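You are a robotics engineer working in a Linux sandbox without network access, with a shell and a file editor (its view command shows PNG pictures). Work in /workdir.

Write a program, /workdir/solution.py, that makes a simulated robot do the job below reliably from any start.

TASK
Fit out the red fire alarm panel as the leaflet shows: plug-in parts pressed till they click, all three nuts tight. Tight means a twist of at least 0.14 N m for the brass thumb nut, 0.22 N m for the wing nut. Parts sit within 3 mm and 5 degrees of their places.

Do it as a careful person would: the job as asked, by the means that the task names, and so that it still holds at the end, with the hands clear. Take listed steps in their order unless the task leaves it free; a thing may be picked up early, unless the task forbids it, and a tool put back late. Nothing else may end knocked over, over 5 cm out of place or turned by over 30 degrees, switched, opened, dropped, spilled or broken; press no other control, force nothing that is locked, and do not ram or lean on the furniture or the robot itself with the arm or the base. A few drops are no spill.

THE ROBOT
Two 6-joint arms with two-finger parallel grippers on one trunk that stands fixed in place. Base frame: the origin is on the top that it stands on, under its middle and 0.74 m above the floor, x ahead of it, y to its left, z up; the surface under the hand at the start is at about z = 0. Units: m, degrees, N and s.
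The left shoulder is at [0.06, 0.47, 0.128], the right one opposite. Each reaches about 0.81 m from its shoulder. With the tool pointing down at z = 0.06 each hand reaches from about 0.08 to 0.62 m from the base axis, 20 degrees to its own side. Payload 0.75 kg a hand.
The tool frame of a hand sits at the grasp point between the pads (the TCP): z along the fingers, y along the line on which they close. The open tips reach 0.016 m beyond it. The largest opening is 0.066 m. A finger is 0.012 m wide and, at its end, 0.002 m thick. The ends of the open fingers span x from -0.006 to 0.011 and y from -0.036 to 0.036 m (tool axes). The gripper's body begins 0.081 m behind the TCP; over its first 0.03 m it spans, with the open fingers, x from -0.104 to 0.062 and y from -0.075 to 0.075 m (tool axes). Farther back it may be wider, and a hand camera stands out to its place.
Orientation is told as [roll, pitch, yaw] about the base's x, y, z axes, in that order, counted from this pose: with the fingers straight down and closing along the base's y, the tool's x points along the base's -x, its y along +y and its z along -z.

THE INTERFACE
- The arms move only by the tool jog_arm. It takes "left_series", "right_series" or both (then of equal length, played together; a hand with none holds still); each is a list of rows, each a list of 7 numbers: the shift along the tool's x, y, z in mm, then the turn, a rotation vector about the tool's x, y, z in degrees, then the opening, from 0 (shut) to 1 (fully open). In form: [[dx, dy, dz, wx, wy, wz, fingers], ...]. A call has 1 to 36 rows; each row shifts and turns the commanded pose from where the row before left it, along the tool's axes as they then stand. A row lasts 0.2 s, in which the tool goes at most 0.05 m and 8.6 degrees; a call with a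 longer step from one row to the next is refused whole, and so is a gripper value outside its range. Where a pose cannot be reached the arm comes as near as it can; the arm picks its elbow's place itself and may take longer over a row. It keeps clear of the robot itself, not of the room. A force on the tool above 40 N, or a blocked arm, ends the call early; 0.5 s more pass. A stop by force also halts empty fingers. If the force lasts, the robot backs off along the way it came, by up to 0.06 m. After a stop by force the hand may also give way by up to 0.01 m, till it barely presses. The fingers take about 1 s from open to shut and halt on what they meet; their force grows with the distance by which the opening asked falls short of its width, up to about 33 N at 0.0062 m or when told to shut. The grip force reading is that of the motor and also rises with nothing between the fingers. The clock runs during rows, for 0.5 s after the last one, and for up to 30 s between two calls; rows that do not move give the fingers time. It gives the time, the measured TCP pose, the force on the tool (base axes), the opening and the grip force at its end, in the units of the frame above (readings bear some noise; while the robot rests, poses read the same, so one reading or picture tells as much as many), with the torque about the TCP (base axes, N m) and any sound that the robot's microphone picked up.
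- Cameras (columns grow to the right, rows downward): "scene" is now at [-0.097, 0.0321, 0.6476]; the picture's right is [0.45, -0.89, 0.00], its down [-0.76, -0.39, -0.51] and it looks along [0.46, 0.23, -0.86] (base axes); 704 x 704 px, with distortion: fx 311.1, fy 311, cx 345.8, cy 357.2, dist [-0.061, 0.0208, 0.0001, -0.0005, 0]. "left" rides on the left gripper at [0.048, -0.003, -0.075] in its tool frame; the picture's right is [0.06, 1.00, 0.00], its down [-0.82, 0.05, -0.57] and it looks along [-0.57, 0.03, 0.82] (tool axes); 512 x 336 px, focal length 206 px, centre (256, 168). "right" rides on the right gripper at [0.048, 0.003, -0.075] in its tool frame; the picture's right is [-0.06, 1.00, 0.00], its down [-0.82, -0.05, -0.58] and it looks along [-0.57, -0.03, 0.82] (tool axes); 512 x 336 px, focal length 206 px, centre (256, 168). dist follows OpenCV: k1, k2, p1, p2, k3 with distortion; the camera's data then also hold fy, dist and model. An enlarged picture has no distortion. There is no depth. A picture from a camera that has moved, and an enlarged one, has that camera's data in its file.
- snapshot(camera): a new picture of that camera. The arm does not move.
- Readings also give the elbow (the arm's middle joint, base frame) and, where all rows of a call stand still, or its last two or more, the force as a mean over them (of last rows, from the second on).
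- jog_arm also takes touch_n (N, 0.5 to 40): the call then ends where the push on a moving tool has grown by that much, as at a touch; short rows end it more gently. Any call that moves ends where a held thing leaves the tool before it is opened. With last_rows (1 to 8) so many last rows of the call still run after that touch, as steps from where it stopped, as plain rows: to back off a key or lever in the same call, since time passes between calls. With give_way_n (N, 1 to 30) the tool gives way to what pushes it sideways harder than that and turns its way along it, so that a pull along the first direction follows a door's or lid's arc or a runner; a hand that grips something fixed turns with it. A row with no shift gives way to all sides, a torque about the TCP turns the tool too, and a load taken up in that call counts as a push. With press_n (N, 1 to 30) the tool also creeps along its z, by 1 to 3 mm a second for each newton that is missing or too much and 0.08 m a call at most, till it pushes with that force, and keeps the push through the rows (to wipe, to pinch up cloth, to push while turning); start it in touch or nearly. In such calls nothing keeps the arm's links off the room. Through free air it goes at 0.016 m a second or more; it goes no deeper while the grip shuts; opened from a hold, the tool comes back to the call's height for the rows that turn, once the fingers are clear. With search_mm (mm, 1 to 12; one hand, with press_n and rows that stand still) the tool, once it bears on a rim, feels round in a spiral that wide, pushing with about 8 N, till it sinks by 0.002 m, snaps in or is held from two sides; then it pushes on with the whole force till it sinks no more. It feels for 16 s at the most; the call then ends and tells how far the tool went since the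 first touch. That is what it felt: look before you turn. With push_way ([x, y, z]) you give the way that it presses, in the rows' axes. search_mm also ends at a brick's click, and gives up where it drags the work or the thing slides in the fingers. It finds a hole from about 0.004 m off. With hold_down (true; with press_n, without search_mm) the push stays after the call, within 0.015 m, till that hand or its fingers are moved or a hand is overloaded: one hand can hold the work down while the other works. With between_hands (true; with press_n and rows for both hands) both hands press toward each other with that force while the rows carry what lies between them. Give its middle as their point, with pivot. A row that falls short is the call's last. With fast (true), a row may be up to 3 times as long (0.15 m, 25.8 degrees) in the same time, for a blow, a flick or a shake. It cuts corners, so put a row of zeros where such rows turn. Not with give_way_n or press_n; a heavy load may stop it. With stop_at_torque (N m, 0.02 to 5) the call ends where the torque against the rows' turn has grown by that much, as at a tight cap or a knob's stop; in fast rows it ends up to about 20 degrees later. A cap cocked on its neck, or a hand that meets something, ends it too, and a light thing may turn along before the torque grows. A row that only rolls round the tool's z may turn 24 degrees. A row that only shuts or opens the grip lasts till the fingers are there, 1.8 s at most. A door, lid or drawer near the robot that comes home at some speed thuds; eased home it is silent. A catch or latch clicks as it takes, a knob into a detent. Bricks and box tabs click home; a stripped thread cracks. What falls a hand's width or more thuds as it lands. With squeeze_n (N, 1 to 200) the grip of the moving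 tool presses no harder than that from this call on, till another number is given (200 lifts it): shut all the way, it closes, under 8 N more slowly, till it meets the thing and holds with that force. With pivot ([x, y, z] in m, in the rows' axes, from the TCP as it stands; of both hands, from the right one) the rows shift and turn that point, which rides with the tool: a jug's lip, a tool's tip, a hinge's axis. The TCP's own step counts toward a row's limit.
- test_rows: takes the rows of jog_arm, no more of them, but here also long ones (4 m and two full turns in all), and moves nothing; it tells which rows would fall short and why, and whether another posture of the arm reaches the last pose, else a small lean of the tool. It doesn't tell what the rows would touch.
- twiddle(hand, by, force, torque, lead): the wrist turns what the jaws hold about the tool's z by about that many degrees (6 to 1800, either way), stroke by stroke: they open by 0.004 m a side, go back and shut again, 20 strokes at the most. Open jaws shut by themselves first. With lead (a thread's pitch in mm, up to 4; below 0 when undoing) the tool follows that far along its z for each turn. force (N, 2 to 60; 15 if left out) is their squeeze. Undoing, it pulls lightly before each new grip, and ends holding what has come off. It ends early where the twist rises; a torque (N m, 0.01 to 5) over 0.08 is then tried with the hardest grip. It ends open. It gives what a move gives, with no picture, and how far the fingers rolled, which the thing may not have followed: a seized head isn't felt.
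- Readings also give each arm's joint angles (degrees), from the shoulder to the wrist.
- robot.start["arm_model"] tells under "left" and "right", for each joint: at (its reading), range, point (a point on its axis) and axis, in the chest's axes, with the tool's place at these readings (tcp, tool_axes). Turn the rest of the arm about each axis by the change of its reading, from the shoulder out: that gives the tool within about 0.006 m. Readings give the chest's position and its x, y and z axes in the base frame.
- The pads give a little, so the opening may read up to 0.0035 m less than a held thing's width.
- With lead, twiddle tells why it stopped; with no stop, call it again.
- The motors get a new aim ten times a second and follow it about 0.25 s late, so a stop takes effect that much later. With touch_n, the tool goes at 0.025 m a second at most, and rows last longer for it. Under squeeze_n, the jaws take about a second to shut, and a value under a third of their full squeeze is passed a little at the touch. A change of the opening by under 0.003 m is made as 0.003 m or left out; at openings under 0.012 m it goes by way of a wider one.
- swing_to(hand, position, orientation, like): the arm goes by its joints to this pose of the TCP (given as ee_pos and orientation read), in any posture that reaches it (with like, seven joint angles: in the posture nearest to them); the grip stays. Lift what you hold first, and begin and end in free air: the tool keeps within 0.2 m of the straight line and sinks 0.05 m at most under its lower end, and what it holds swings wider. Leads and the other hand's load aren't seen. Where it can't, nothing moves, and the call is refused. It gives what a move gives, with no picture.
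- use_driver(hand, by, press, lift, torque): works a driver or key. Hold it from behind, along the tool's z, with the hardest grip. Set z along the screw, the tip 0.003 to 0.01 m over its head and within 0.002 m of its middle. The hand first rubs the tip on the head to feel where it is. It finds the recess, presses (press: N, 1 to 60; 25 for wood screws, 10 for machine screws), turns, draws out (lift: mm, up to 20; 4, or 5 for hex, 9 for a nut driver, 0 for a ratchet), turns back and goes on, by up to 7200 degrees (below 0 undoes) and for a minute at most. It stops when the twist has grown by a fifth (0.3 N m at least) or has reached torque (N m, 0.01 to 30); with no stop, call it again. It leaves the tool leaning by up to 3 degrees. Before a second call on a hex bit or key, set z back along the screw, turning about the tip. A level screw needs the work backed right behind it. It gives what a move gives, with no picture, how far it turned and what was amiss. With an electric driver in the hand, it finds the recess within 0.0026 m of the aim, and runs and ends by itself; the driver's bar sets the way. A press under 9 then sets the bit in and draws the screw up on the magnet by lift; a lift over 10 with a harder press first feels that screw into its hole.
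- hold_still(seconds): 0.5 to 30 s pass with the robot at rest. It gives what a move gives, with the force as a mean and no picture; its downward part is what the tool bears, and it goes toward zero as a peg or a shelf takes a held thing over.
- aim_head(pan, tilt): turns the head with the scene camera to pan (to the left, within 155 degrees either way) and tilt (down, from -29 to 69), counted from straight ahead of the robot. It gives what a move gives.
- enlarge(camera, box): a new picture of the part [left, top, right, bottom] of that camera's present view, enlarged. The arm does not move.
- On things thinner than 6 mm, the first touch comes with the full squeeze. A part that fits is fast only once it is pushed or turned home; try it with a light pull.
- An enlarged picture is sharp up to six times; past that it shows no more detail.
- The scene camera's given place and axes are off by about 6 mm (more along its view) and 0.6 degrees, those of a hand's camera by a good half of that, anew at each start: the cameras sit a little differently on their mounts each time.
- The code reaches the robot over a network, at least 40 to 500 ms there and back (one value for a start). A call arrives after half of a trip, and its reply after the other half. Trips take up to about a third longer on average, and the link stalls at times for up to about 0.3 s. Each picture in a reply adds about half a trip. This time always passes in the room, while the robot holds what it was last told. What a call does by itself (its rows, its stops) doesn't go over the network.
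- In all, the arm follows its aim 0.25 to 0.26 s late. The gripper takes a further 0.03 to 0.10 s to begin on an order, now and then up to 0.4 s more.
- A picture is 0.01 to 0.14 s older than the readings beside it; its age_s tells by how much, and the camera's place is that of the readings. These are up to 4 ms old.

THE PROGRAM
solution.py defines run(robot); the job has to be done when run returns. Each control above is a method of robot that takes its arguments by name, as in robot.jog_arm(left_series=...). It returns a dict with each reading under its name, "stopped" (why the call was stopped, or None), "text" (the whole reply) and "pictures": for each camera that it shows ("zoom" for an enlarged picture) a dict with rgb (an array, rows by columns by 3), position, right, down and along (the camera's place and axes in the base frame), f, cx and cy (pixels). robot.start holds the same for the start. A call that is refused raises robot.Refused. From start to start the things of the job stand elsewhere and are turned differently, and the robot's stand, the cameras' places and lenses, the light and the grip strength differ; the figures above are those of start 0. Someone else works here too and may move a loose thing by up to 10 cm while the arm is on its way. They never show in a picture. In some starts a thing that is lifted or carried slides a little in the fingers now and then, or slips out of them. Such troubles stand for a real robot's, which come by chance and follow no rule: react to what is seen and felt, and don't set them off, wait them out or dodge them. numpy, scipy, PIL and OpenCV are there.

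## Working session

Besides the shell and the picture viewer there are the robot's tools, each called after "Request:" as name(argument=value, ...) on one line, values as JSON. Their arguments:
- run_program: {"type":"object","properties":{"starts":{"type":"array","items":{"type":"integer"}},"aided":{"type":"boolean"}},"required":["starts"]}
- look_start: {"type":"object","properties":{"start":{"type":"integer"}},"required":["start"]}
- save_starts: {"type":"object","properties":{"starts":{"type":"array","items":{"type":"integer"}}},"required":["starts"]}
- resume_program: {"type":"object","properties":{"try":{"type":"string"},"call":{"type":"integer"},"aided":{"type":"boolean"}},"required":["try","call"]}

Start 0 reads:
clock: 0.0
left_ee_pos: [0.2647, 0.3245, 0.3564]
left_orientation: [0.3, 0.3, -0.1]
left_force: [-0.3, 0.3, 0.7]
left_ft_torque: [0.05, -0.02, 0.0]
left_opening: 0.066
left_gripper_force: 0.1
left_joint angles: [35.4, -15.1, 0.0, 80.9, 0.0, 114.7, 35.3]
left_elbow: [0.043, 0.4818, 0.4329]
right_ee_pos: [0.3958, -0.4695, 0.2047]
right_orientation: [0.0, 0.6, -0.1]
right_force: [-0.9, 0.3, -0.2]
right_ft_torque: [0.01, -0.02, -0.01]
right_opening: 0.066
right_gripper_force: 0.1
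right_joint angles: [0.0, -3.9, 0.0, 99.1, 0.0, 85.4, 0.1]
right_elbow: [0.0991, -0.4699, 0.4309]
chest position: [0.0001, -0.0001, 0.128]
chest axes: [[1.0, 0.0, 0.0], [0.0, 1.0, 0.0], [0.0, 0.0, 1.0]]
head pan, tilt: [27.0, 59.1]
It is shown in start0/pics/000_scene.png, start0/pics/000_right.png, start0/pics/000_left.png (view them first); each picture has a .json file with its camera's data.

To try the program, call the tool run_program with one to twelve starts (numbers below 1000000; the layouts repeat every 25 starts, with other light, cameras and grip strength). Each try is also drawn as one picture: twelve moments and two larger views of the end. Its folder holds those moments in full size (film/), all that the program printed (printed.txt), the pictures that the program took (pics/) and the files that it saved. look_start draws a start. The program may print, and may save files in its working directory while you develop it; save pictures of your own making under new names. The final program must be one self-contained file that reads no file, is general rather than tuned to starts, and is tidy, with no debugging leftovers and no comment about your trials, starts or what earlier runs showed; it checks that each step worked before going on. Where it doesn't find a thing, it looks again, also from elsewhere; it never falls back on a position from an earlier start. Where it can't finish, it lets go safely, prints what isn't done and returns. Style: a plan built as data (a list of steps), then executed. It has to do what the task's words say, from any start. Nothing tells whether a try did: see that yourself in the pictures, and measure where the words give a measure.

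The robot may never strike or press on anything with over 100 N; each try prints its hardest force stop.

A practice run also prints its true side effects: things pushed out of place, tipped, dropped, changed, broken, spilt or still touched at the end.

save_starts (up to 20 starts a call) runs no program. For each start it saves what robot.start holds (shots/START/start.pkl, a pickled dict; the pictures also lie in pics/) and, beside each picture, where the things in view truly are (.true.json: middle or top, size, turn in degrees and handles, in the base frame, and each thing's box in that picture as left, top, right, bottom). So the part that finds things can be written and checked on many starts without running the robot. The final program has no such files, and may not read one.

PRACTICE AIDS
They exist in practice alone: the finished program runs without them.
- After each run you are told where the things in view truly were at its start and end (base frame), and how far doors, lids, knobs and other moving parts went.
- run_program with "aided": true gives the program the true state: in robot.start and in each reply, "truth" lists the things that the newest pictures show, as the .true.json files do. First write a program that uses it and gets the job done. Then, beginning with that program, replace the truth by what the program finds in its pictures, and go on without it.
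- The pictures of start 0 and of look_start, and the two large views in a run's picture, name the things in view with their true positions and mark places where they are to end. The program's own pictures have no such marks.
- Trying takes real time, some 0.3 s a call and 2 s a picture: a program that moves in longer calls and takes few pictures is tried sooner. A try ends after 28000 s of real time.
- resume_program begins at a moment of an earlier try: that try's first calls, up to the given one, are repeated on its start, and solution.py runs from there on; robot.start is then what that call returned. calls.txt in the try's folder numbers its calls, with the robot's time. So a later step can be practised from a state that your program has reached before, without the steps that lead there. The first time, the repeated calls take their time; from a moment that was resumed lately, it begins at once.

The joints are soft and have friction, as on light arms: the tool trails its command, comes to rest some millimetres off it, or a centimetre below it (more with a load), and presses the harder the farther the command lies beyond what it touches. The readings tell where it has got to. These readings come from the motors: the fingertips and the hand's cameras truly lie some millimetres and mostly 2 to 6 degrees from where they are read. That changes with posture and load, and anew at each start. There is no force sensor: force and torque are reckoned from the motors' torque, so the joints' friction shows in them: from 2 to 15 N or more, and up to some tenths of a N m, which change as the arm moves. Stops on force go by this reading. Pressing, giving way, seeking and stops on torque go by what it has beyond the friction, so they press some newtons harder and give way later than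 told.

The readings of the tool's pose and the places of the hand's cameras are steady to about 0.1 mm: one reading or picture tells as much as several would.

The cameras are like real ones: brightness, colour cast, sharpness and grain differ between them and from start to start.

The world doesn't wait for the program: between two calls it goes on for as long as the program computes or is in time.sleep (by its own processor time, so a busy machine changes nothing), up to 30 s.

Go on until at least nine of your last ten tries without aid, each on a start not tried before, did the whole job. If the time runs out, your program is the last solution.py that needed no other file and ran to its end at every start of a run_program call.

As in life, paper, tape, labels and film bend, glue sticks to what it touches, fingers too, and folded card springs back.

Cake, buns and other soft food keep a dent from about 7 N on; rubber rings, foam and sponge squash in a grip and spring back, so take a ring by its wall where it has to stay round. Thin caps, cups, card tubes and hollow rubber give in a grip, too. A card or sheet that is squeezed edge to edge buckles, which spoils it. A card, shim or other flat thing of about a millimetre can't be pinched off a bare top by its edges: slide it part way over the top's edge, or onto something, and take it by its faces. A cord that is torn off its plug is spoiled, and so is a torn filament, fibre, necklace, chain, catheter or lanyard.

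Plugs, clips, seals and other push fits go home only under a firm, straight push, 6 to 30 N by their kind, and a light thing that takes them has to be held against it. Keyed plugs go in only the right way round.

```bash
cd /workdir && ls -laR . | head -50 && cat start0/pics/*.json && nproc && free -g && python3 -c "import numpy, scipy, cv2, PIL; print(numpy.__version__, scipy.__version__, cv2.__version__, PIL.__version__)"; python3 --version
```

```text
.:
total 16
drwxr-xr-x  4 agent agent 4096 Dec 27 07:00 .
drwxr-xr-x 22 root  root  4096 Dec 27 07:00 ..
drwxr-xr-x  2 agent agent 4096 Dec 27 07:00 pics
drwxr-xr-x  3 agent agent 4096 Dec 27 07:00 start0

./pics:
total 8
drwxr-xr-x 2 agent agent 4096 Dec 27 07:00 .
drwxr-xr-x 4 agent agent 4096 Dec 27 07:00 ..

./start0:
total 12
drwxr-xr-x 3 agent agent 4096 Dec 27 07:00 .
drwxr-xr-x 4 agent agent 4096 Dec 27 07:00 ..
drwxr-xr-x 2 agent agent 4096 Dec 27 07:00 pics

./start0/pics:
total 1144
drwxr-xr-x 2 agent agent   4096 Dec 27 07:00 .
drwxr-xr-x 3 agent agent   4096 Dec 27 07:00 ..
-rw-r--r-- 1 agent agent    197 Jan  1  1970 000_left.json
-rw-r--r-- 1 agent agent 269930 Jan  1  1970 000_left.png
-rw-r--r-- 1 agent agent    200 Jan  1  1970 000_right.json
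-rw-r--r-- 1 agent agent 199493 Jan  1  1970 000_right.png
-rw-r--r-- 1 agent agent    275 Jan  1  1970 000_scene.json
-rw-r--r-- 1 agent agent 677622 Jan  1  1970 000_scene.png
{"position": [0.2167, 0.3215, 0.4316], "right": [-0.0588, 0.9983, 0.0061], "down": [0.8211, 0.0449, 0.569], "along": [0.5678, 0.0384, -0.8224], "f": 205.7, "cx": 256.0, "cy": 168.0, "age_s": 0.042}{"position": [0.3491, -0.4681, 0.2794], "right": [0.0612, 0.9981, 0.0004], "down": [0.8232, -0.0506, 0.5655], "along": [0.5645, -0.0343, -0.8247], "f": 205.7, "cx": 256.0, "cy": 168.0, "age_s": 0.022}{"position": [-0.097, 0.0321, 0.6476], "right": [0.4538, -0.8911, 0.0], "down": [-0.7647, -0.3894, -0.5135], "along": [0.4576, 0.233, -0.8581], "f": 311.1, "cx": 345.8, "cy": 357.2, "fy": 311.0, "dist": [-0.061, 0.0208, 0.0001, -0.0005, 0], "model": "radial", "age_s": 0.024}2
               total        used        free      shared  buff/cache   available
Mem:               3           0           3           0           0           3
Swap:              0           0           0
2.3.5 1.16.1 4.12.0 12.3.0
Python 3.13.15
```

View /workdir/start0/pics/000_scene.png

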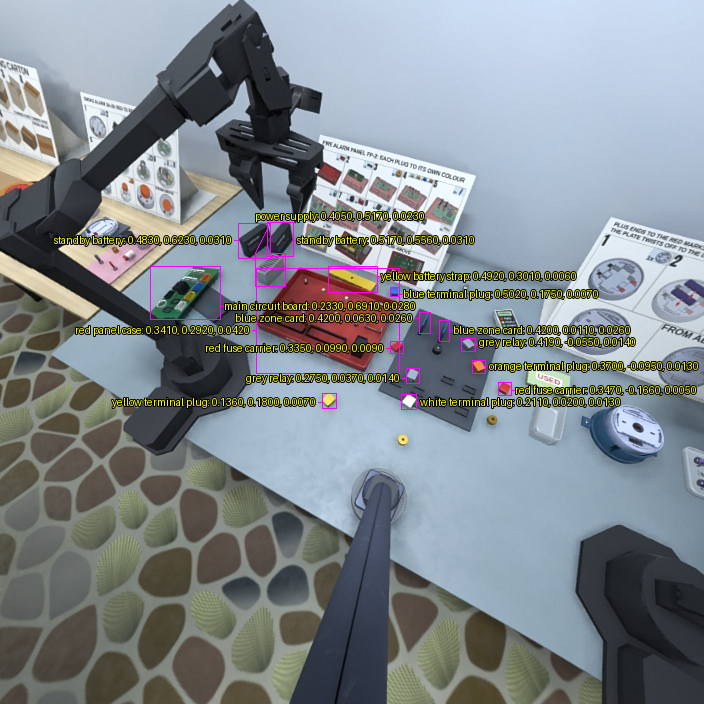

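View /workdir/start0/pics/000_right.png

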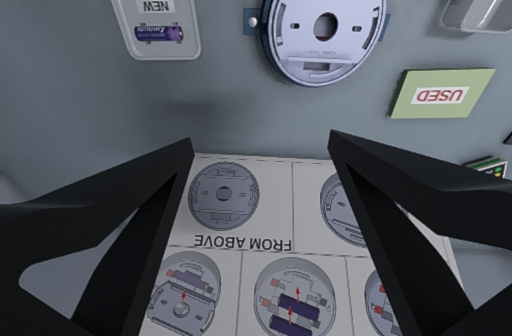

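View /workdir/start0/pics/000_left.png

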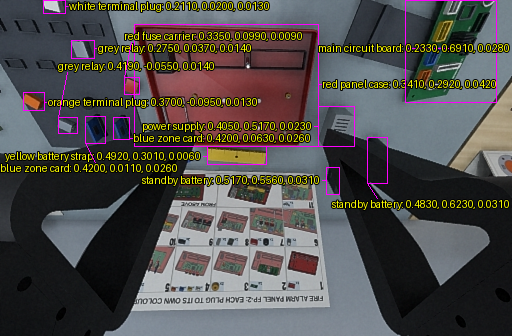

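Request:
save_starts(starts=[0,1,2,3,4,5,6,7,8,9,10,11])

```text
shots/0: start.pkl, pics/000_scene.true.json, pics/000_right.true.json, pics/000_left.true.json
shots/1: start.pkl, pics/000_scene.true.json, pics/000_right.true.json, pics/000_left.true.json
shots/2: start.pkl, pics/000_scene.true.json, pics/000_right.true.json, pics/000_left.true.json
shots/3: start.pkl, pics/000_scene.true.json, pics/000_right.true.json, pics/000_left.true.json
shots/4: start.pkl, pics/000_scene.true.json, pics/000_right.true.json, pics/000_left.true.json
shots/5: start.pkl, pics/000_scene.true.json, pics/000_right.true.json, pics/000_left.true.json
shots/6: start.pkl, pics/000_scene.true.json, pics/000_right.true.json, pics/000_left.true.json
shots/7: start.pkl, pics/000_scene.true.json, pics/000_right.true.json, pics/000_left.true.json
shots/8: start.pkl, pics/000_scene.true.json, pics/000_right.true.json, pics/000_left.true.json
shots/9: start.pkl, pics/000_scene.true.json, pics/000_right.true.json, pics/000_left.true.json
shots/10: start.pkl, pics/000_scene.true.json, pics/000_right.true.json, pics/000_left.true.json
shots/11: start.pkl, pics/000_scene.true.json, pics/000_right.true.json, pics/000_left.true.json
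```

```bash
cd /workdir && cat > solution.py <<'EOF'
def run(robot):
    print(robot.start.keys())
    for k,v in robot.start.items():
        if k!='pictures': print(k, v)
    for box in ([300,125,480,305],[310,130,400,220],[385,140,480,235],[300,190,390,280],[370,210,460,300],[250,250,410,410],[370,290,520,440],[140,210,300,370]):
        r=robot.enlarge(camera='scene', box=box)
        print(r['text'])
        print({k:(v.shape if hasattr(v,'shape') else v) for k,v in r['pictures']['zoom'].items()})
EOF
```

```text
(no output)
```

Request:
run_program(starts=[0], aided=true)

```text
start 0: the program ran to its end; ended at 6 s after 8 calls; force stops 0; side effects: none; picture: runs/002_start0/film.png
truly, at the start (base frame, m): red panel case middle [0.341, 0.292, 0.042], turned -89.0 degrees; main circuit board middle [0.233, 0.691, 0.028], turned -173.0 degrees; standby battery middle [0.483, 0.623, 0.031], turned -10.0 degrees; standby battery middle [0.517, 0.556, 0.031], turned -175.0 degrees; power supply middle [0.405, 0.517, 0.023], turned 86.0 degrees; yellow battery strap middle [0.492, 0.301, 0.006], turned -94.0 degrees; orange terminal plug middle [0.37, -0.095, 0.013], turned 48.0 degrees; blue terminal plug middle [0.502, 0.175, 0.007], turned 25.0 degrees; yellow terminal plug middle [0.136, 0.18, 0.007], turned -18.0 degrees; white terminal plug middle [0.211, 0.02, 0.013], turned -11.0 degrees; blue zone card middle [0.42, 0.063, 0.026], turned -90.0 degrees; blue zone card middle [0.42, 0.011, 0.026], turned -90.0 degrees; grey relay middle [0.275, 0.037, 0.014], turned 6.0 degrees; grey relay middle [0.419, -0.055, 0.014], turned -125.0 degrees; red fuse carrier middle [0.335, 0.099, 0.009], turned -27.0 degrees; red fuse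 carrier middle [0.347, -0.166, 0.005], turned -9.0 degrees
truly, at the end (base frame, m): red panel case middle [0.341, 0.292, 0.042], turned -89.0 degrees; main circuit board middle [0.233, 0.691, 0.028], turned -173.0 degrees; standby battery middle [0.483, 0.623, 0.031], turned -10.0 degrees; standby battery middle [0.517, 0.556, 0.031], turned -175.0 degrees; power supply middle [0.405, 0.517, 0.023], turned 86.0 degrees; yellow battery strap middle [0.492, 0.301, 0.006], turned -94.0 degrees; orange terminal plug middle [0.37, -0.095, 0.013], turned 48.0 degrees; blue terminal plug middle [0.502, 0.175, 0.007], turned 25.0 degrees; yellow terminal plug middle [0.136, 0.18, 0.007], turned -18.0 degrees; white terminal plug middle [0.211, 0.02, 0.013], turned -11.0 degrees; blue zone card middle [0.42, 0.063, 0.026], turned -90.0 degrees; blue zone card middle [0.42, 0.011, 0.026], turned -90.0 degrees; grey relay middle [0.275, 0.037, 0.014], turned 6.0 degrees; grey relay middle [0.419, -0.055, 0.014], turned -125.0 degrees; red fuse carrier middle [0.335, 0.099, 0.009], turned -27.0 degrees; red fuse carrier middle [0.347, -0.166, 0.005], turned -9.0 degrees
0.0, 0.0], [0.5793, 0.8151, 0.0], [-0.7434, 0.5284, -0.4101], [0.5793, 0.8151, 0.0003], [0.0067, -0.0051, 1.0]], 'slides': [False, False, False, False, False, False, False], 'tcp': [0.2647, 0.3246, 0.2285], 'tool_axes': [[-1.0, 0.0011, 0.0059], [0.0011, 1.0, 0.0051], [-0.0059, 0.0051, -1.0]]}, 'right': {'at': [0.04, -3.91, 0.0, 99.07, 0.03, 85.45, 0.08], 'range': [[-175.0, 175.0], [-104.0, 70.0], [0.0, 0.0], [2.0, 178.0], [-175.0, 175.0], [-105.0, 126.0], [-175.0, 175.0]], 'point': [[0.06, -0.47, -0.048], [0.06, -0.47, 0.0], [0.06, -0.47, 0.0], [0.0989, -0.47, 0.3034], [0.2981, -0.4698, 0.2854], [0.3977, -0.4697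, 0.2764], [0.3966, -0.4697, 0.1717]], 'axis': [[0.0, 0.0, 1.0], [-0.0008, 1.0, 0.0], [0.0, 0.0, 0.0], [-0.0008, 1.0, 0.0], [0.996, 0.0008, -0.0899], [-0.0007, 1.0, 0.0005], [-0.0106, 0.0005, -0.9999]], 'slides': [False, False, False, False, False, False, False], 'tcp': [0.3957, -0.4696, 0.0767], 'tool_axes': [[-1.0, 0.0014, 0.0098], [0.0014, 1.0, 0.0005], [-0.0098, 0.0005, -1.0]]}}
3.73 times; it has an f, cx and cy of its own
{'position': (3,), 'right': (3,), 'down': (3,), 'along': (3,), 'f': 1161.2, 'cx': 179.7, 'cy': 899.4, 'age_s': 0.037, 'rgb': (704, 704, 3)}
7.39 times; it has an f, cx and cy of its own
{'position': (3,), 'right': (3,), 'down': (3,), 'along': (3,), 'f': 2299.4, 'cx': 281.1, 'cy': 1730.4, 'age_s': 0.018, 'rgb': (704, 704, 3)}
6.95 times; it has an f, cx and cy of its own
{'position': (3,), 'right': (3,), 'down': (3,), 'along': (3,), 'f': 2161.0, 'cx': -268.3, 'cy': 1561.8, 'age_s': 0.028, 'rgb': (704, 704, 3)}
7.60 times; it has an f, cx and cy of its own
{'position': (3,), 'right': (3,), 'down': (3,), 'along': (3,), 'f': 2363.4, 'cx': 357.7, 'cy': 1293.1, 'age_s': 0.031, 'rgb': (704, 704, 3)}
7.58 times; it has an f, cx and cy of its own
{'position': (3,), 'right': (3,), 'down': (3,), 'along': (3,), 'f': 2356.8, 'cx': -181.9, 'cy': 1138.5, 'age_s': 0.031, 'rgb': (704, 704, 3)}
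4.35 times; it has an f, cx and cy of its own
{'position': (3,), 'right': (3,), 'down': (3,), 'along': (3,), 'f': 1353.5, 'cx': 421.7, 'cy': 472.4, 'age_s': 0.021, 'rgb': (704, 704, 3)}
4.57 times; it has an f, cx and cy of its own
{'position': (3,), 'right': (3,), 'down': (3,), 'along': (3,), 'f': 1423.0, 'cx': -110.9, 'cy': 315.2, 'age_s': 0.035, 'rgb': (704, 704, 3)}
4.23 times; it has an f, cx and cy of its own
{'position': (3,), 'right': (3,), 'down': (3,), 'along': (3,), 'f': 1314.5, 'cx': 897.7, 'cy': 645.7, 'age_s': 0.038, 'rgb': (704, 704, 3)}
```

```bash
cd /workdir && ls -R runs | head -60; cat runs/002_start0/printed.txt | head -c 9000; cat runs/002_start0/calls.txt; cat shots/0/pics/000_scene.true.json
```

```text
runs:
002_start0

runs/002_start0:
calls.txt
film
film.png
pics
printed.txt
solution.py

runs/002_start0/film:
00_0s.png
01_0s.png
02_0s.png
03_5s.png
04_5s.png
05_5s.png
06_5s.png
07_5s.png
08_5s.png
09_6s.png
10_6s.png
11_6s.png

runs/002_start0/pics:
000_left.json
000_left.png
000_right.json
000_right.png
000_scene.json
000_scene.png
001_zoom.json
001_zoom.png
002_zoom.json
002_zoom.png
003_zoom.json
003_zoom.png
004_zoom.json
004_zoom.png
005_zoom.json
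005_zoom.png
006_zoom.json
006_zoom.png
007_zoom.json
007_zoom.png
008_zoom.json
008_zoom.png
dict_keys(['stopped', 'text', 'clock', 'left_ee_pos', 'left_orientation', 'left_force', 'left_ft_torque', 'left_opening', 'left_gripper_force', 'left_joint angles', 'left_elbow', 'right_ee_pos', 'right_orientation', 'right_force', 'right_ft_torque', 'right_opening', 'right_gripper_force', 'right_joint angles', 'right_elbow', 'chest position', 'chest axes', 'head pan, tilt', 'truth', 'pictures', 'arm_model'])
stopped None
text clock: 0.0
left_ee_pos: [0.2647, 0.3245, 0.3564]
left_orientation: [0.3, 0.3, -0.1]
left_force: [-0.3, 0.3, 0.7]
left_ft_torque: [0.05, -0.02, 0.0]
left_opening: 0.066
left_gripper_force: 0.1
left_joint angles: [35.4, -15.1, 0.0, 80.9, 0.0, 114.7, 35.3]
left_elbow: [0.043, 0.4818, 0.4329]
right_ee_pos: [0.3958, -0.4695, 0.2047]
right_orientation: [0.0, 0.6, -0.1]
right_force: [-0.9, 0.3, -0.2]
right_ft_torque: [0.01, -0.02, -0.01]
right_opening: 0.066
right_gripper_force: 0.1
right_joint angles: [0.0, -3.9, 0.0, 99.1, 0.0, 85.4, 0.1]
right_elbow: [0.0991, -0.4699, 0.4309]
chest position: [0.0001, -0.0001, 0.128]
chest axes: [[1.0, 0.0, 0.0], [0.0, 1.0, 0.0], [0.0, 0.0, 1.0]]
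head pan, tilt: [27.0, 59.1]
clock 0.0
left_ee_pos [0.2647, 0.3245, 0.3564]
left_orientation [0.3, 0.3, -0.1]
left_force [-0.3, 0.3, 0.7]
left_ft_torque [0.05, -0.02, 0.0]
left_opening 0.066
left_gripper_force 0.1
left_joint angles [35.4, -15.1, 0.0, 80.9, 0.0, 114.7, 35.3]
left_elbow [0.043, 0.4818, 0.4329]
right_ee_pos [0.3958, -0.4695, 0.2047]
right_orientation [0.0, 0.6, -0.1]
right_force [-0.9, 0.3, -0.2]
right_ft_torque [0.01, -0.02, -0.01]
right_opening 0.066
right_gripper_force 0.1
right_joint angles [0.0, -3.9, 0.0, 99.1, 0.0, 85.4, 0.1]
right_elbow [0.0991, -0.4699, 0.4309]
chest position [0.0001, -0.0001, 0.128]
chest axes [[1.0, 0.0, 0.0], [0.0, 1.0, 0.0], [0.0, 0.0, 1.0]]
head pan, tilt [27.0, 59.1]
truth [{'name': 'red panel case', 'centre': [0.341, 0.292, 0.042], 'size': [0.3, 0.22, 0.084], 'yaw': -89.0, 'tilt': 0, 'foot_top_z': [0.0, 0.084]}, {'name': 'main circuit board', 'centre': [0.233, 0.691, 0.028], 'size': [0.21, 0.1, 0.028], 'yaw': -173.0, 'tilt': 10, 'foot_top_z': [0.0, 0.055]}, {'name': 'standby battery', 'centre': [0.483, 0.623, 0.031], 'size': [0.096, 0.025, 0.062], 'yaw': -10.0, 'tilt': 0, 'foot_top_z': [0.0, 0.062]}, {'name': 'standby battery', 'centre': [0.517, 0.556, 0.031], 'size': [0.096, 0.025, 0.062], 'yaw': -175.0, 'tilt': 0, 'foot_top_z': [0.0, 0.062]}, {'name': 'power supply', 'centre': [0.405, 0.517, 0.023], 'size': [0.038, 0.08, 0.046], 'yaw': 86.0, 'tilt': 0, 'foot_top_z': [0.0, 0.046]}, {'name': 'yellow battery strap', 'centre': [0.492, 0.301, 0.006], 'size': [0.14, 0.033, 0.012], 'yaw': -94.0, 'tilt': 0, 'foot_top_z': [0.0, 0.012]}, {'name': 'orange terminal plug', 'centre': [0.37, -0.095, 0.013], 'size': [0.024, 0.013, 0.021], 'yaw': 48.0, 'tilt': 90, 'foot_top_z': [0.006, 0.019]}, {'name': 'blue terminal plug', 'centre': [0.502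, 0.175, 0.007], 'size': [0.024, 0.013, 0.021], 'yaw': 25.0, 'tilt': 90, 'foot_top_z': [0.0, 0.013]}, {'name': 'yellow terminal plug', 'centre': [0.136, 0.18, 0.007], 'size': [0.024, 0.013, 0.021], 'yaw': -18.0, 'tilt': 90, 'foot_top_z': [0.0, 0.013]}, {'name': 'white terminal plug', 'centre': [0.211, 0.02, 0.013], 'size': [0.024, 0.013, 0.021], 'yaw': -11.0, 'tilt': 90, 'foot_top_z': [0.006, 0.019]}, {'name': 'blue zone card', 'centre': [0.42, 0.063, 0.026], 'size': [0.006, 0.044, 0.04], 'yaw': -90.0, 'tilt': 0, 'foot_top_z': [0.006, 0.046]}, {'name': 'blue zone card', 'centre': [0.42, 0.011, 0.026], 'size': [0.006, 0.044, 0.04], 'yaw': -90.0, 'tilt': 0, 'foot_top_z': [0.006, 0.046]}, {'name': 'grey relay', 'centre': [0.275, 0.037, 0.014], 'size': [0.015, 0.02, 0.024], 'yaw': 6.0, 'tilt': 90, 'foot_top_z': [0.006, 0.021]}, {'name': 'grey relay', 'centre': [0.419, -0.055, 0.014], 'size': [0.015, 0.02, 0.024], 'yaw': -125.0, 'tilt': 90, 'foot_top_z': [0.006, 0.021]}, {'name': 'red fuse carrier', 'centre': [0.335, 0.099, 0.009], 'size': [0.024, 0.01, 0.02], 'yaw': -27.0, 'tilt': 74, 'foot_top_z': [0.0, 0.018]}, {'name': 'red fuse carrier', 'centre': [0.347, -0.166, 0.005], 'size': [0.024, 0.01, 0.02], 'yaw': -9.0, 'tilt': 90, 'foot_top_z': [0.0, 0.01]}]
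arm_model {'left': {'at': [35.4, -15.15, 0.0, 80.94, -0.02, 114.69, 35.29], 'range': [[-175.0, 175.0], [-104.0, 70.0], [0.0, 0.0], [2.0, 178.0], [-175.0, 175.0], [-105.0, 126.0], [-175.0, 175.0]], 'point': [[0.06, 0.47, -0.048], [0.06, 0.47, 0.0], [0.06, 0.47, 0.0], [0.043, 0.4821, 0.3052], [0.1916, 0.3764, 0.3872], [0.266, 0.3236, 0.4282], [0.2653, 0.3241, 0.3235]], 'axis': [[0.0, 0.0, -1.0], [0.5793, 0.8151, 0.0], [0.0, 0.0, 0.0], [0.5793, 0.8151, 0.0], [-0.7434, 0.5284, -0.4101], [0.5793, 0.8151, 0.0003], [0.0067, -0.0051, 1.0]], 'slides': [False, False, False, False, False, False, False], 'tcp': [0.2647, 0.3246, 0.2285], 'tool_axes': [[-1.0, 0.0011, 0.0059], [0.0011, 1.0, 0.0051], [-0.0059, 0.0051, -1.0]]}, 'right': {'at': [0.04, -3.91, 0.0, 99.07, 0.03, 85.45, 0.08], 'range': [[-175.0, 175.0], [-104.0, 70.0], [0.0, 0.0], [2.0, 178.0], [-175.0, 175.0], [-105.0, 126.0], [-175.0, 175.0]], 'point': [[0.06, -0.47, -0.048], [0.06, -0.47, 0.0], [0.06, -0.47, 0.0], [0.0989, -0.47, 0.3034], [0.2981, -0.4698, 0.2854], [0.3977, -0.4697, 0.2764], [0.3966, -0.4697, 0.1717]], 'axis': [[0.0, 0.0, 1.0], [-0.0008, 1.0, 0.0], [0.0, 0.0, 0.0], [-0.0008, 1.0, 0.0], [0.996, 0.0008, -0.0899], [-0.0007, 1.0, 0.0005], [-0.0106, 0.0005, -0.9999]], 'slides': [False, False, False, False, False, False, False], 'tcp': [0.3957, -0.4696, 0.0767], 'tool_axes': [[-1.0, 0.0014, 0.0098], [0.0014, 1.0, 0.0005], [-0.0098, 0.0005, -1.0]]}}
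3.73 times; it has an f, cx and cy of its own
{'position': (3,), 'right': (3,), 'down': (3,), 'along': (3,), 'f': 1161.2, 'cx': 179.7, 'cy': 899.4, 'age_s': 0.037, 'rgb': (704, 704, 3)}
7.39 times; it has an f, cx and cy of its own
{'position': (3,), 'right': (3,), 'down': (3,), 'along': (3,), 'f': 2299.4, 'cx': 281.1, 'cy': 1730.4, 'age_s': 0.018, 'rgb': (704, 704, 3)}
6.95 times; it has an f, cx and cy of its own
{'position': (3,), 'right': (3,), 'down': (3,), 'along': (3,), 'f': 2161.0, 'cx': -268.3, 'cy': 1561.8, 'age_s': 0.028, 'rgb': (704, 704, 3)}
7.60 times; it has an f, cx and cy of its own
{'position': (3,), 'right': (3,), 'down': (3,), 'along': (3,), 'f': 2363.4, 'cx': 357.7, 'cy': 1293.1, 'age_s': 0.031, 'rgb': (704, 704, 3)}
7.58 times; it has an f, cx and cy of its own
{'position': (3,), 'right': (3,), 'down': (3,), 'along': (3,), 'f': 2356.8, 'cx': -181.9, 'cy': 1138.5, 'age_s': 0.031, 'rgb': (704, 704, 3)}
4.35 times; it has an f, cx and cy of its own
{'position': (3,), 'right': (3,), 'down': (3,), 'along': (3,), 'f': 1353.5, 'cx': 421.7, 'cy': 472.4, 'age_s': 0.021, 'rgb': (704, 704, 3)}
4.57 times; it has an f, cx and cy of its own
{'position': (3,), 'right': (3,), 'down': (3,), 'along': (3,), 'f': 1423.0, 'cx': -110.9, 'cy': 315.2, 'age_s': 0.035, 'rgb': (704, 704, 3)}
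4.23 times; it has an f, cx and cy of its own
{'position': (3,), 'right': (3,), 'down': (3,), 'along': (3,), 'f': 1314.5, 'cx': 897.7, 'cy': 645.7, 'age_s': 0.038, 'rgb': (704, 704, 3)}
1 0.3 s enlarge
2 1.2 s enlarge
3 1.9 s enlarge
4 2.6 s enlarge
5 3.3 s enlarge
6 4.0 s enlarge
7 4.7 s enlarge
8 5.4 s enlarge
{"time_s": 0.0, "things": [{"name": "red panel case", "centre": [0.341, 0.292, 0.042], "size": [0.3, 0.22, 0.084], "yaw": -89.0, "tilt": 0, "foot_top_z": [0.0, 0.084], "box": [256, 268, 399, 373]}, {"name": "main circuit board", "centre": [0.233, 0.691, 0.028], "size": [0.21, 0.1, 0.028], "yaw": -173.0, "tilt": 10, "foot_top_z": [0.0, 0.055], "box": [150, 266, 220, 319]}, {"name": "standby battery", "centre": [0.483, 0.623, 0.031], "size": [0.096, 0.025, 0.062], "yaw": -10.0, "tilt": 0, "foot_top_z": [0.0, 0.062], "box": [238, 223, 270, 258]}, {"name": "standby battery", "centre": [0.517, 0.556, 0.031], "size": [0.096, 0.025, 0.062], "yaw": -175.0, "tilt": 0, "foot_top_z": [0.0, 0.062], "box": [267, 222, 293, 256]}, {"name": "power supply", "centre": [0.405, 0.517, 0.023], "size": [0.038, 0.08, 0.046], "yaw": 86.0, "tilt": 0, "foot_top_z": [0.0, 0.046], "box": [255, 253, 285, 286]}, {"name": "yellow battery strap", "centre": [0.492, 0.301, 0.006], "size": [0.14, 0.033, 0.012], "yaw": -94.0, "tilt": 0, "foot_top_z": [0.0, 0.012], "box": [328, 266, 377, 292]}, {"name": "orange terminal plug", "centre": [0.37, -0.095, 0.013], "size": [0.024, 0.013, 0.021], "yaw": 48.0, "tilt": 90, "foot_top_z": [0.006, 0.019], "box": [472, 360, 485, 373]}, {"name": "blue terminal plug", "centre": [0.502, 0.175, 0.007], "size": [0.024, 0.013, 0.021], "yaw": 25.0, "tilt": 90, "foot_top_z": [0.0, 0.013], "box": [390, 287, 399, 296]}, {"name": "yellow terminal plug", "centre": [0.136, 0.18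, 0.007], "size": [0.024, 0.013, 0.021], "yaw": -18.0, "tilt": 90, "foot_top_z": [0.0, 0.013], "box": [322, 393, 336, 408]}, {"name": "white terminal plug", "centre": [0.211, 0.02, 0.013], "size": [0.024, 0.013, 0.021], "yaw": -11.0, "tilt": 90, "foot_top_z": [0.006, 0.019], "box": [401, 394, 416, 409]}, {"name": "blue zone card", "centre": [0.42, 0.063, 0.026], "size": [0.006, 0.044, 0.04], "yaw": -90.0, "tilt": 0, "foot_top_z": [0.006, 0.046], "box": [419, 312, 430, 333]}, {"name": "blue zone card", "centre": [0.42, 0.011, 0.026], "size": [0.006, 0.044, 0.04], "yaw": -90.0, "tilt": 0, "foot_top_z": [0.006, 0.046], "box": [439, 320, 449, 341]}, {"name": "grey relay", "centre": [0.275, 0.037, 0.014], "size": [0.015, 0.02, 0.024], "yaw": 6.0, "tilt": 90, "foot_top_z": [0.006, 0.021], "box": [406, 368, 419, 383]}, {"name": "grey relay", "centre": [0.419, -0.055, 0.014], "size": [0.015, 0.02, 0.024], "yaw": -125.0, "tilt": 90, "foot_top_z": [0.006, 0.021], "box": [461, 338, 475, 351]}, {"name": "red fuse carrier", "centre": [0.335, 0.099, 0.009], "size": [0.024, 0.01, 0.02], "yaw": -27.0, "tilt": 74, "foot_top_z": [0.0, 0.018], "box": [390, 341, 403, 353]}, {"name": "red fuse carrier", "centre": [0.347, -0.166, 0.005], "size": [0.024, 0.01, 0.02], "yaw": -9.0, "tilt": 90, "foot_top_z": [0.0, 0.01], "box": [498, 382, 511, 395]}]}
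```

View /workdir/runs/002_start0/pics/001_zoom.png

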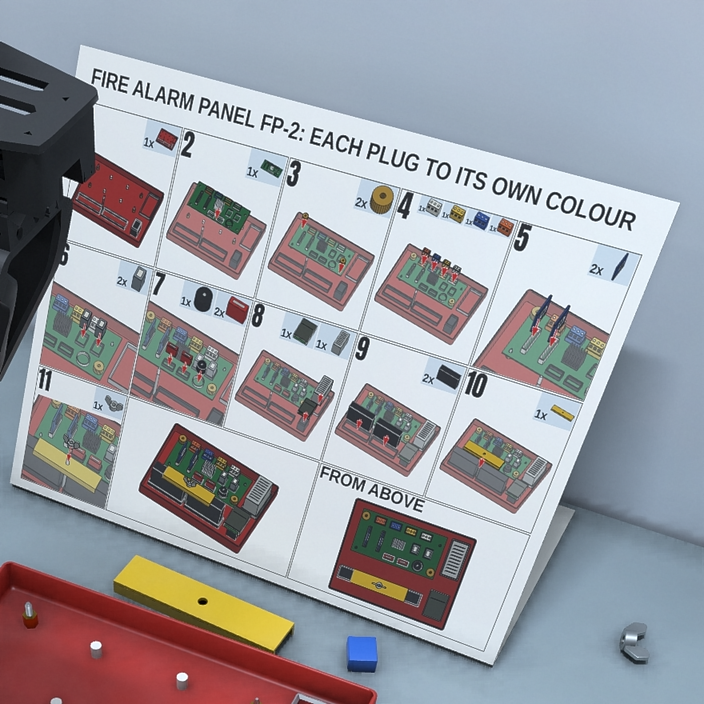

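View /workdir/runs/002_start0/pics/006_zoom.png

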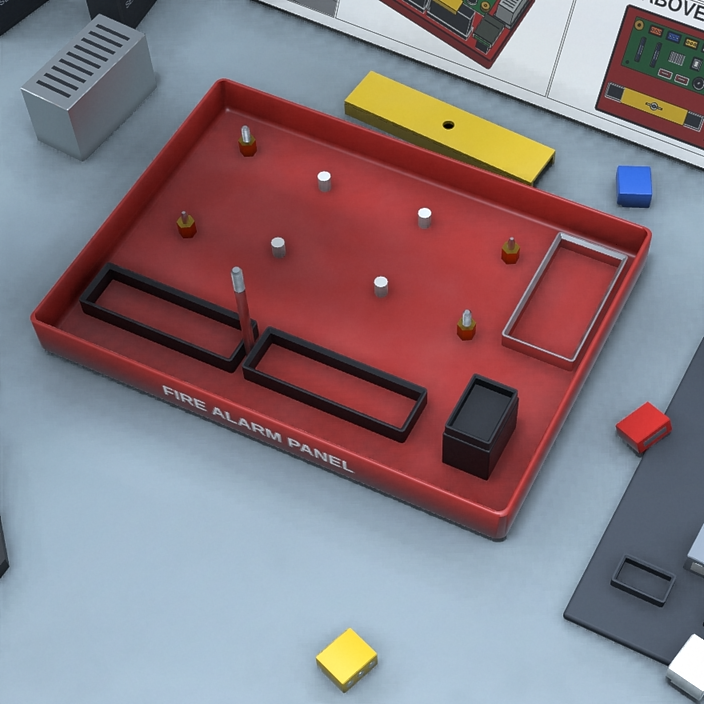

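View /workdir/runs/002_start0/pics/007_zoom.png

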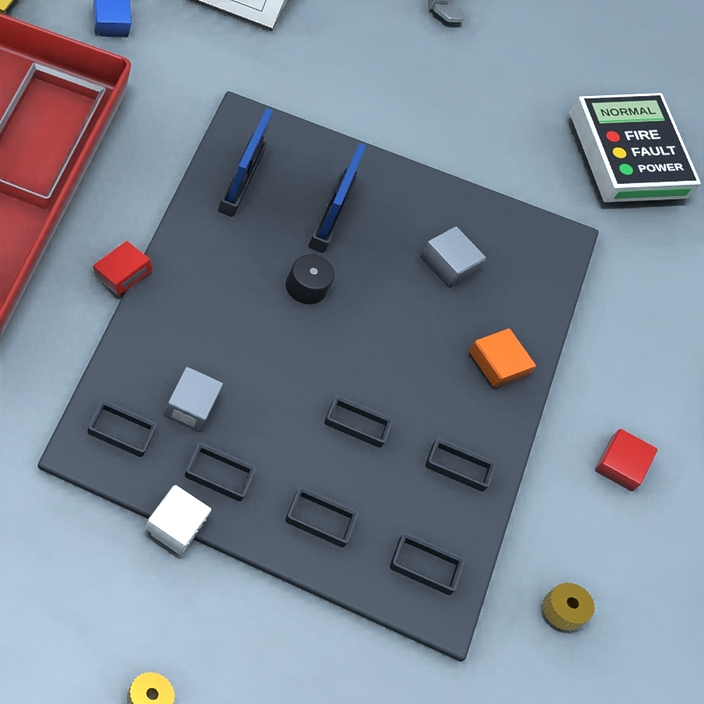

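View /workdir/runs/002_start0/pics/008_zoom.png

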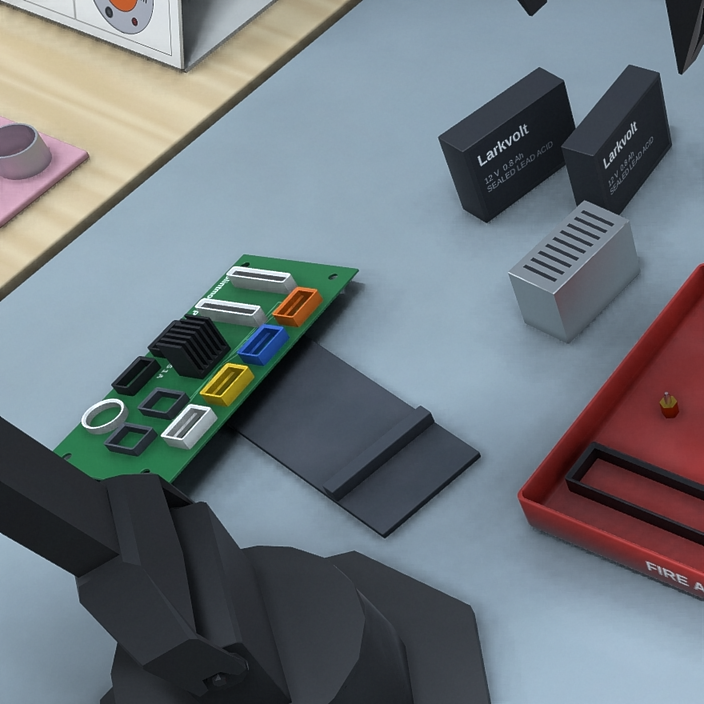

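View /workdir/runs/002_start0/film.png

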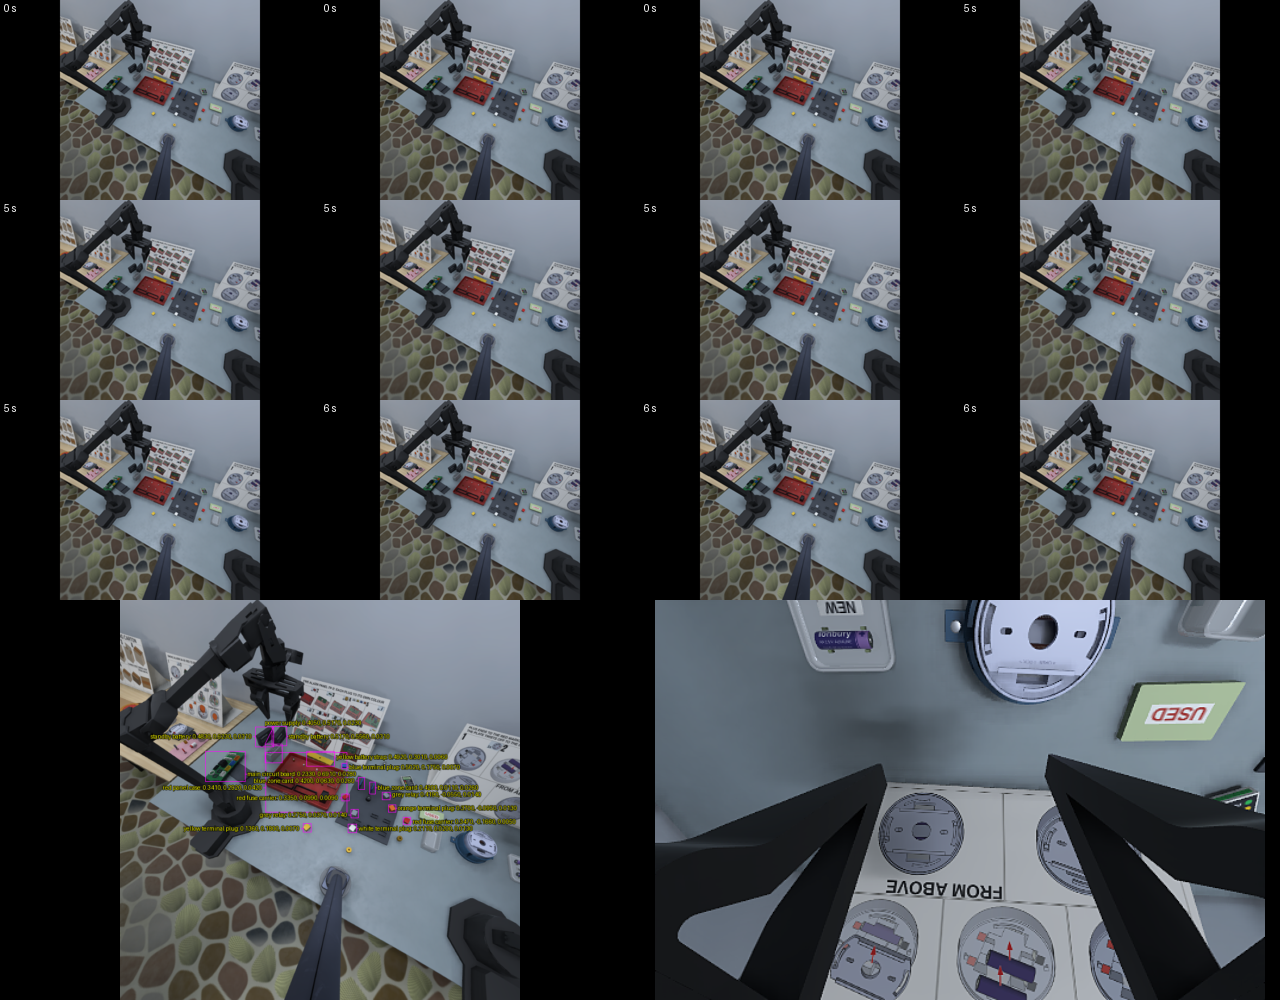

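```bash
cd /workdir && mkdir -p tmp && python3 -c "
import cv2, numpy as np
ims=[cv2.imread(f'shots/{i}/pics/000_scene.png')[130:500,100:620] for i in range(1,7)]
cv2.imwrite('tmp/a.png', np.vstack([np.hstack(ims[i:i+2]) for i in (0,2,4)]))
"
python3 - <<'EOF'
import json,pickle
for i in range(12):
    s=pickle.load(open(f'/workdir/shots/{i}/start.pkl','rb'))
    print(i, s['left_ee_pos'], s['right_ee_pos'], s['head pan, tilt'], s['chest position'], s['pictures']['scene']['position'].round(3))
    seen={}
    for c in ('scene','left','right'):
        for t in json.load(open(f'/workdir/shots/{i}/pics/000_{c}.true.json'))['things']:
            seen[(t['name'],tuple(t['centre']))]=t
    print('   ', '; '.join(f"{t['name'].replace('terminal ','').replace('standby ','')} {t['centre'][0]:.2f},{t['centre'][1]:.2f} y{t['yaw']:.0f} t{t['tilt']}" for t in seen.values()))
EOF
```

```text
0 [0.2647, 0.3245, 0.3564] [0.3958, -0.4695, 0.2047] [27.0, 59.1] [0.0001, -0.0001, 0.128] [-0.097  0.032  0.648]
    red panel case 0.34,0.29 y-89 t0; main circuit board 0.23,0.69 y-173 t10; battery 0.48,0.62 y-10 t0; battery 0.52,0.56 y-175 t0; power supply 0.41,0.52 y86 t0; yellow battery strap 0.49,0.30 y-94 t0; orange plug 0.37,-0.10 y48 t90; blue plug 0.50,0.17 y25 t90; yellow plug 0.14,0.18 y-18 t90; white plug 0.21,0.02 y-11 t90; blue zone card 0.42,0.06 y-90 t0; blue zone card 0.42,0.01 y-90 t0; grey relay 0.28,0.04 y6 t90; grey relay 0.42,-0.06 y-125 t90; red fuse carrier 0.34,0.10 y-27 t74; red fuse carrier 0.35,-0.17 y-9 t90
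1 [0.3394, 0.1, 0.2334] [0.2942, -0.1976, 0.3028] [1.7, 53.7] [-0.0, 0.0001, 0.1279] [-0.083  0.002  0.654]
    red panel case 0.35,0.03 y-90 t0; main circuit board 0.17,0.29 y-7 t5; battery 0.42,0.32 y150 t0; battery 0.44,0.43 y62 t0; power supply 0.61,0.33 y4 t0; yellow battery strap 0.20,-0.07 y-94 t0; orange plug 0.49,-0.32 y1 t90; blue plug 0.12,0.05 y51 t90; yellow plug 0.13,-0.12 y-16 t90; white plug 0.47,-0.27 y-43 t90; blue zone card 0.42,-0.19 y-90 t0; blue zone card 0.42,-0.24 y-90 t0; grey relay 0.15,-0.05 y99 t90; grey relay 0.18,-0.40 y-97 t90; red fuse carrier 0.53,-0.23 y-18 t90; red fuse carrier 0.47,-0.21 y-117 t90
2 [0.3326, 0.1228, 0.2336] [0.3273, -0.1361, 0.2338] [18.4, 54.2] [0.0002, -0.0, 0.1279] [-0.088  0.024  0.654]
    red panel case 0.34,0.19 y-92 t0; main circuit board 0.25,0.57 y-93 t7; battery 0.46,0.55 y85 t0; battery 0.39,0.45 y-96 t0; power supply 0.16,0.22 y-8 t0; yellow battery strap 0.49,0.22 y-88 t0; orange plug 0.51,-0.07 y88 t90; blue plug 0.13,-0.15 y-138 t104; yellow plug 0.23,-0.10 y-63 t90; white plug 0.17,0.09 y-169 t90; blue zone card 0.34,-0.03 y-91 t0; blue zone card 0.34,-0.09 y-91 t0; grey relay 0.44,-0.08 y-15 t90; grey relay 0.49,0.09 y-36 t90; red fuse carrier 0.49,0.04 y-74 t90; red fuse carrier 0.25,-0.05 y-17 t90
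3 [0.32, 0.1527, 0.2545] [0.3152, -0.1617, 0.2742] [15.7, 56.0] [-0.0001, -0.0001, 0.128] [-0.088  0.02   0.651]
    red panel case 0.35,0.13 y-90 t0; main circuit board 0.30,0.54 y74 t7; battery 0.58,0.45 y-15 t0; battery 0.44,0.61 y15 t0; power supply 0.11,0.32 y-152 t0; yellow battery strap 0.51,0.13 y-90 t0; orange plug 0.49,-0.26 y79 t99; blue plug 0.15,-0.12 y155 t90; yellow plug 0.20,-0.34 y170 t90; white plug 0.35,-0.17 y-177 t90; blue zone card 0.42,-0.09 y-90 t0; blue zone card 0.42,-0.14 y-90 t0; grey relay 0.35,-0.14 y168 t90; grey relay 0.15,-0.00 y-3 t90; red fuse carrier 0.22,-0.06 y-155 t90; red fuse carrier 0.30,-0.14 y91 t90
4 [0.3968, 0.4702, 0.2845] [0.3691, -0.3273, 0.289] [-2.1, 61.3] [-0.0001, 0.0, 0.128] [-0.092 -0.002  0.645]
    red panel case 0.35,-0.02 y-90 t0; main circuit board 0.07,0.24 y-168 t5; battery 0.58,0.31 y-113 t0; battery 0.46,0.35 y53 t0; power supply 0.30,0.37 y-142 t0; yellow battery strap 0.50,0.04 y-92 t0; orange plug 0.13,-0.15 y-26 t90; blue plug 0.47,-0.23 y-90 t90; yellow plug 0.38,-0.38 y-58 t90; white plug 0.28,-0.49 y-118 t90; blue zone card 0.42,-0.24 y-90 t0; blue zone card 0.42,-0.29 y-90 t0; grey relay 0.34,-0.51 y93 t90; grey relay 0.33,-0.46 y-95 t90; red fuse carrier 0.17,-0.07 y-38 t90; red fuse carrier 0.53,-0.32 y35 t90
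5 [0.2884, 0.031, 0.2328] [0.3349, -0.2516, 0.2635] [0.9, 52.3] [0.0, -0.0001, 0.128] [-0.082  0.001  0.656]
    red panel case 0.34,-0.01 y-90 t0; main circuit board 0.16,0.30 y-11 t8; battery 0.50,0.34 y179 t0; battery 0.49,0.18 y-88 t0; power supply 0.38,0.34 y170 t0; yellow battery strap 0.50,-0.07 y-90 t0; orange plug 0.29,-0.25 y-75 t90; blue plug 0.46,-0.24 y81 t90; yellow plug 0.15,-0.08 y-89 t90; white plug 0.32,-0.48 y-123 t90; blue zone card 0.42,-0.24 y-90 t0; blue zone card 0.42,-0.29 y-90 t0; grey relay 0.10,-0.09 y-19 t90; grey relay 0.21,-0.34 y177 t90; red fuse carrier 0.53,-0.30 y154 t90; red fuse carrier 0.17,-0.32 y-43 t90
6 [0.2891, 0.0249, 0.2326] [0.2762, -0.2219, 0.3063] [2.1, 56.6] [0.0001, 0.0, 0.1281] [-0.086  0.003  0.651]
    red panel case 0.35,-0.02 y-90 t0; main circuit board 0.22,0.29 y-118 t0; battery 0.41,0.40 y-25 t0; battery 0.58,0.34 y25 t0; power supply 0.39,0.22 y102 t0; yellow battery strap 0.55,0.25 y173 t0; orange plug 0.42,-0.39 y114 t90; blue plug 0.43,-0.32 y-41 t90; yellow plug 0.14,-0.31 y44 t90; white plug 0.64,-0.40 y158 t90; blue zone card 0.42,-0.24 y-90 t0; blue zone card 0.42,-0.29 y-90 t0; grey relay 0.18,0.05 y57 t90; grey relay 0.47,-0.47 y-135 t90; red fuse carrier 0.44,-0.20 y-177 t118; red fuse carrier 0.17,-0.10 y110 t90
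7 [0.3315, 0.4857, 0.2874] [0.396, -0.4704, 0.2049] [22.0, 62.1] [0.0, 0.0001, 0.1279] [-0.098  0.025  0.644]
    red panel case 0.34,0.28 y-94 t0; main circuit board 0.19,0.65 y55 t0; battery 0.44,0.61 y-14 t0; battery 0.47,0.68 y154 t0; power supply 0.38,0.53 y-74 t0; yellow battery strap 0.50,0.30 y-87 t0; orange plug 0.39,-0.12 y-59 t90; blue plug 0.37,0.06 y-83 t90; yellow plug 0.50,0.06 y18 t90; white plug 0.35,-0.10 y54 t90; blue zone card 0.41,0.04 y-90 t0; blue zone card 0.41,-0.01 y-90 t0; grey relay 0.46,0.08 y90 t89; grey relay 0.14,0.17 y-92 t90; red fuse carrier 0.11,0.09 y-12 t90; red fuse carrier 0.12,0.23 y-87 t90
8 [0.3239, 0.1436, 0.2605] [0.3149, -0.1628, 0.2353] [7.8, 53.4] [-0.0002, 0.0001, 0.128] [-0.084  0.01   0.655]
    red panel case 0.21,0.19 y-85 t0; main circuit board 0.38,0.56 y76 t0; battery 0.40,0.38 y108 t0; battery 0.58,0.50 y66 t0; power supply 0.43,0.20 y7 t0; yellow battery strap 0.50,0.14 y-90 t0; orange plug 0.13,-0.04 y124 t90; blue plug 0.46,0.03 y-14 t90; yellow plug 0.42,-0.27 y158 t90; white plug 0.12,-0.19 y-46 t90; blue zone card 0.42,-0.04 y-90 t0; blue zone card 0.42,-0.09 y-90 t0; grey relay 0.52,-0.26 y-74 t90; grey relay 0.27,0.01 y90 t81; red fuse carrier 0.27,-0.10 y82 t90; red fuse carrier 0.17,0.00 y-89 t90
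9 [0.2842, 0.3076, 0.3309] [0.3955, -0.4699, 0.2045] [26.5, 61.7] [-0.0, 0.0, 0.1279] [-0.1    0.03   0.644]
    red panel case 0.34,0.28 y-95 t0; main circuit board 0.22,0.71 y53 t6; battery 0.43,0.69 y85 t0; battery 0.52,0.59 y103 t0; power supply 0.45,0.56 y-1 t0; yellow battery strap 0.51,0.28 y-90 t0; orange plug 0.45,-0.02 y-30 t90; blue plug 0.28,0.05 y-152 t90; yellow plug 0.45,-0.16 y-111 t90; white plug 0.16,0.07 y78 t90; blue zone card 0.42,0.06 y-90 t0; blue zone card 0.42,0.01 y-90 t0; grey relay 0.10,0.32 y51 t90; grey relay 0.60,0.03 y-102 t90; red fuse carrier 0.40,-0.15 y105 t90; red fuse carrier 0.54,-0.01 y-6 t90
10 [0.2893, 0.0238, 0.233] [0.2706, -0.2292, 0.3366] [-1.5, 64.7] [0.0001, -0.0, 0.1281] [-0.096 -0.002  0.641]
    red panel case 0.33,-0.01 y-88 t0; main circuit board 0.28,0.33 y-92 t0; battery 0.15,0.28 y132 t0; battery 0.53,0.40 y-41 t0; power supply 0.40,0.21 y105 t0; yellow battery strap 0.50,0.06 y-83 t0; orange plug 0.28,-0.21 y31 t90; blue plug 0.33,-0.41 y-78 t90; yellow plug 0.11,-0.10 y-122 t90; white plug 0.35,-0.47 y124 t90; blue zone card 0.42,-0.24 y-90 t0; blue zone card 0.42,-0.29 y-90 t0; grey relay 0.17,-0.01 y169 t90; grey relay 0.31,-0.42 y-87 t90; red fuse carrier 0.05,-0.18 y58 t90; red fuse carrier 0.07,-0.32 y-155 t90
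11 [0.3965, 0.4694, 0.26] [0.3282, -0.439, 0.264] [6.8, 60.1] [-0.0001, -0.0001, 0.1282] [-0.091  0.008  0.646]
    red panel case 0.35,0.03 y-90 t0; main circuit board 0.25,0.32 y151 t0; battery 0.52,0.31 y-68 t0; battery 0.42,0.51 y67 t0; power supply 0.14,0.06 y173 t0; yellow battery strap 0.50,-0.02 y-95 t0; orange plug 0.16,-0.21 y33 t90; blue plug 0.56,-0.26 y132 t90; yellow plug 0.32,-0.23 y-103 t90; white plug 0.47,-0.41 y101 t90; blue zone card 0.42,-0.19 y-90 t0; blue zone card 0.42,-0.24 y-90 t0; grey relay 0.46,-0.36 y21 t90; grey relay 0.14,-0.28 y104 t90; red fuse carrier 0.20,0.01 y-21 t90; red fuse carrier 0.14,-0.13 y-29 t90
```

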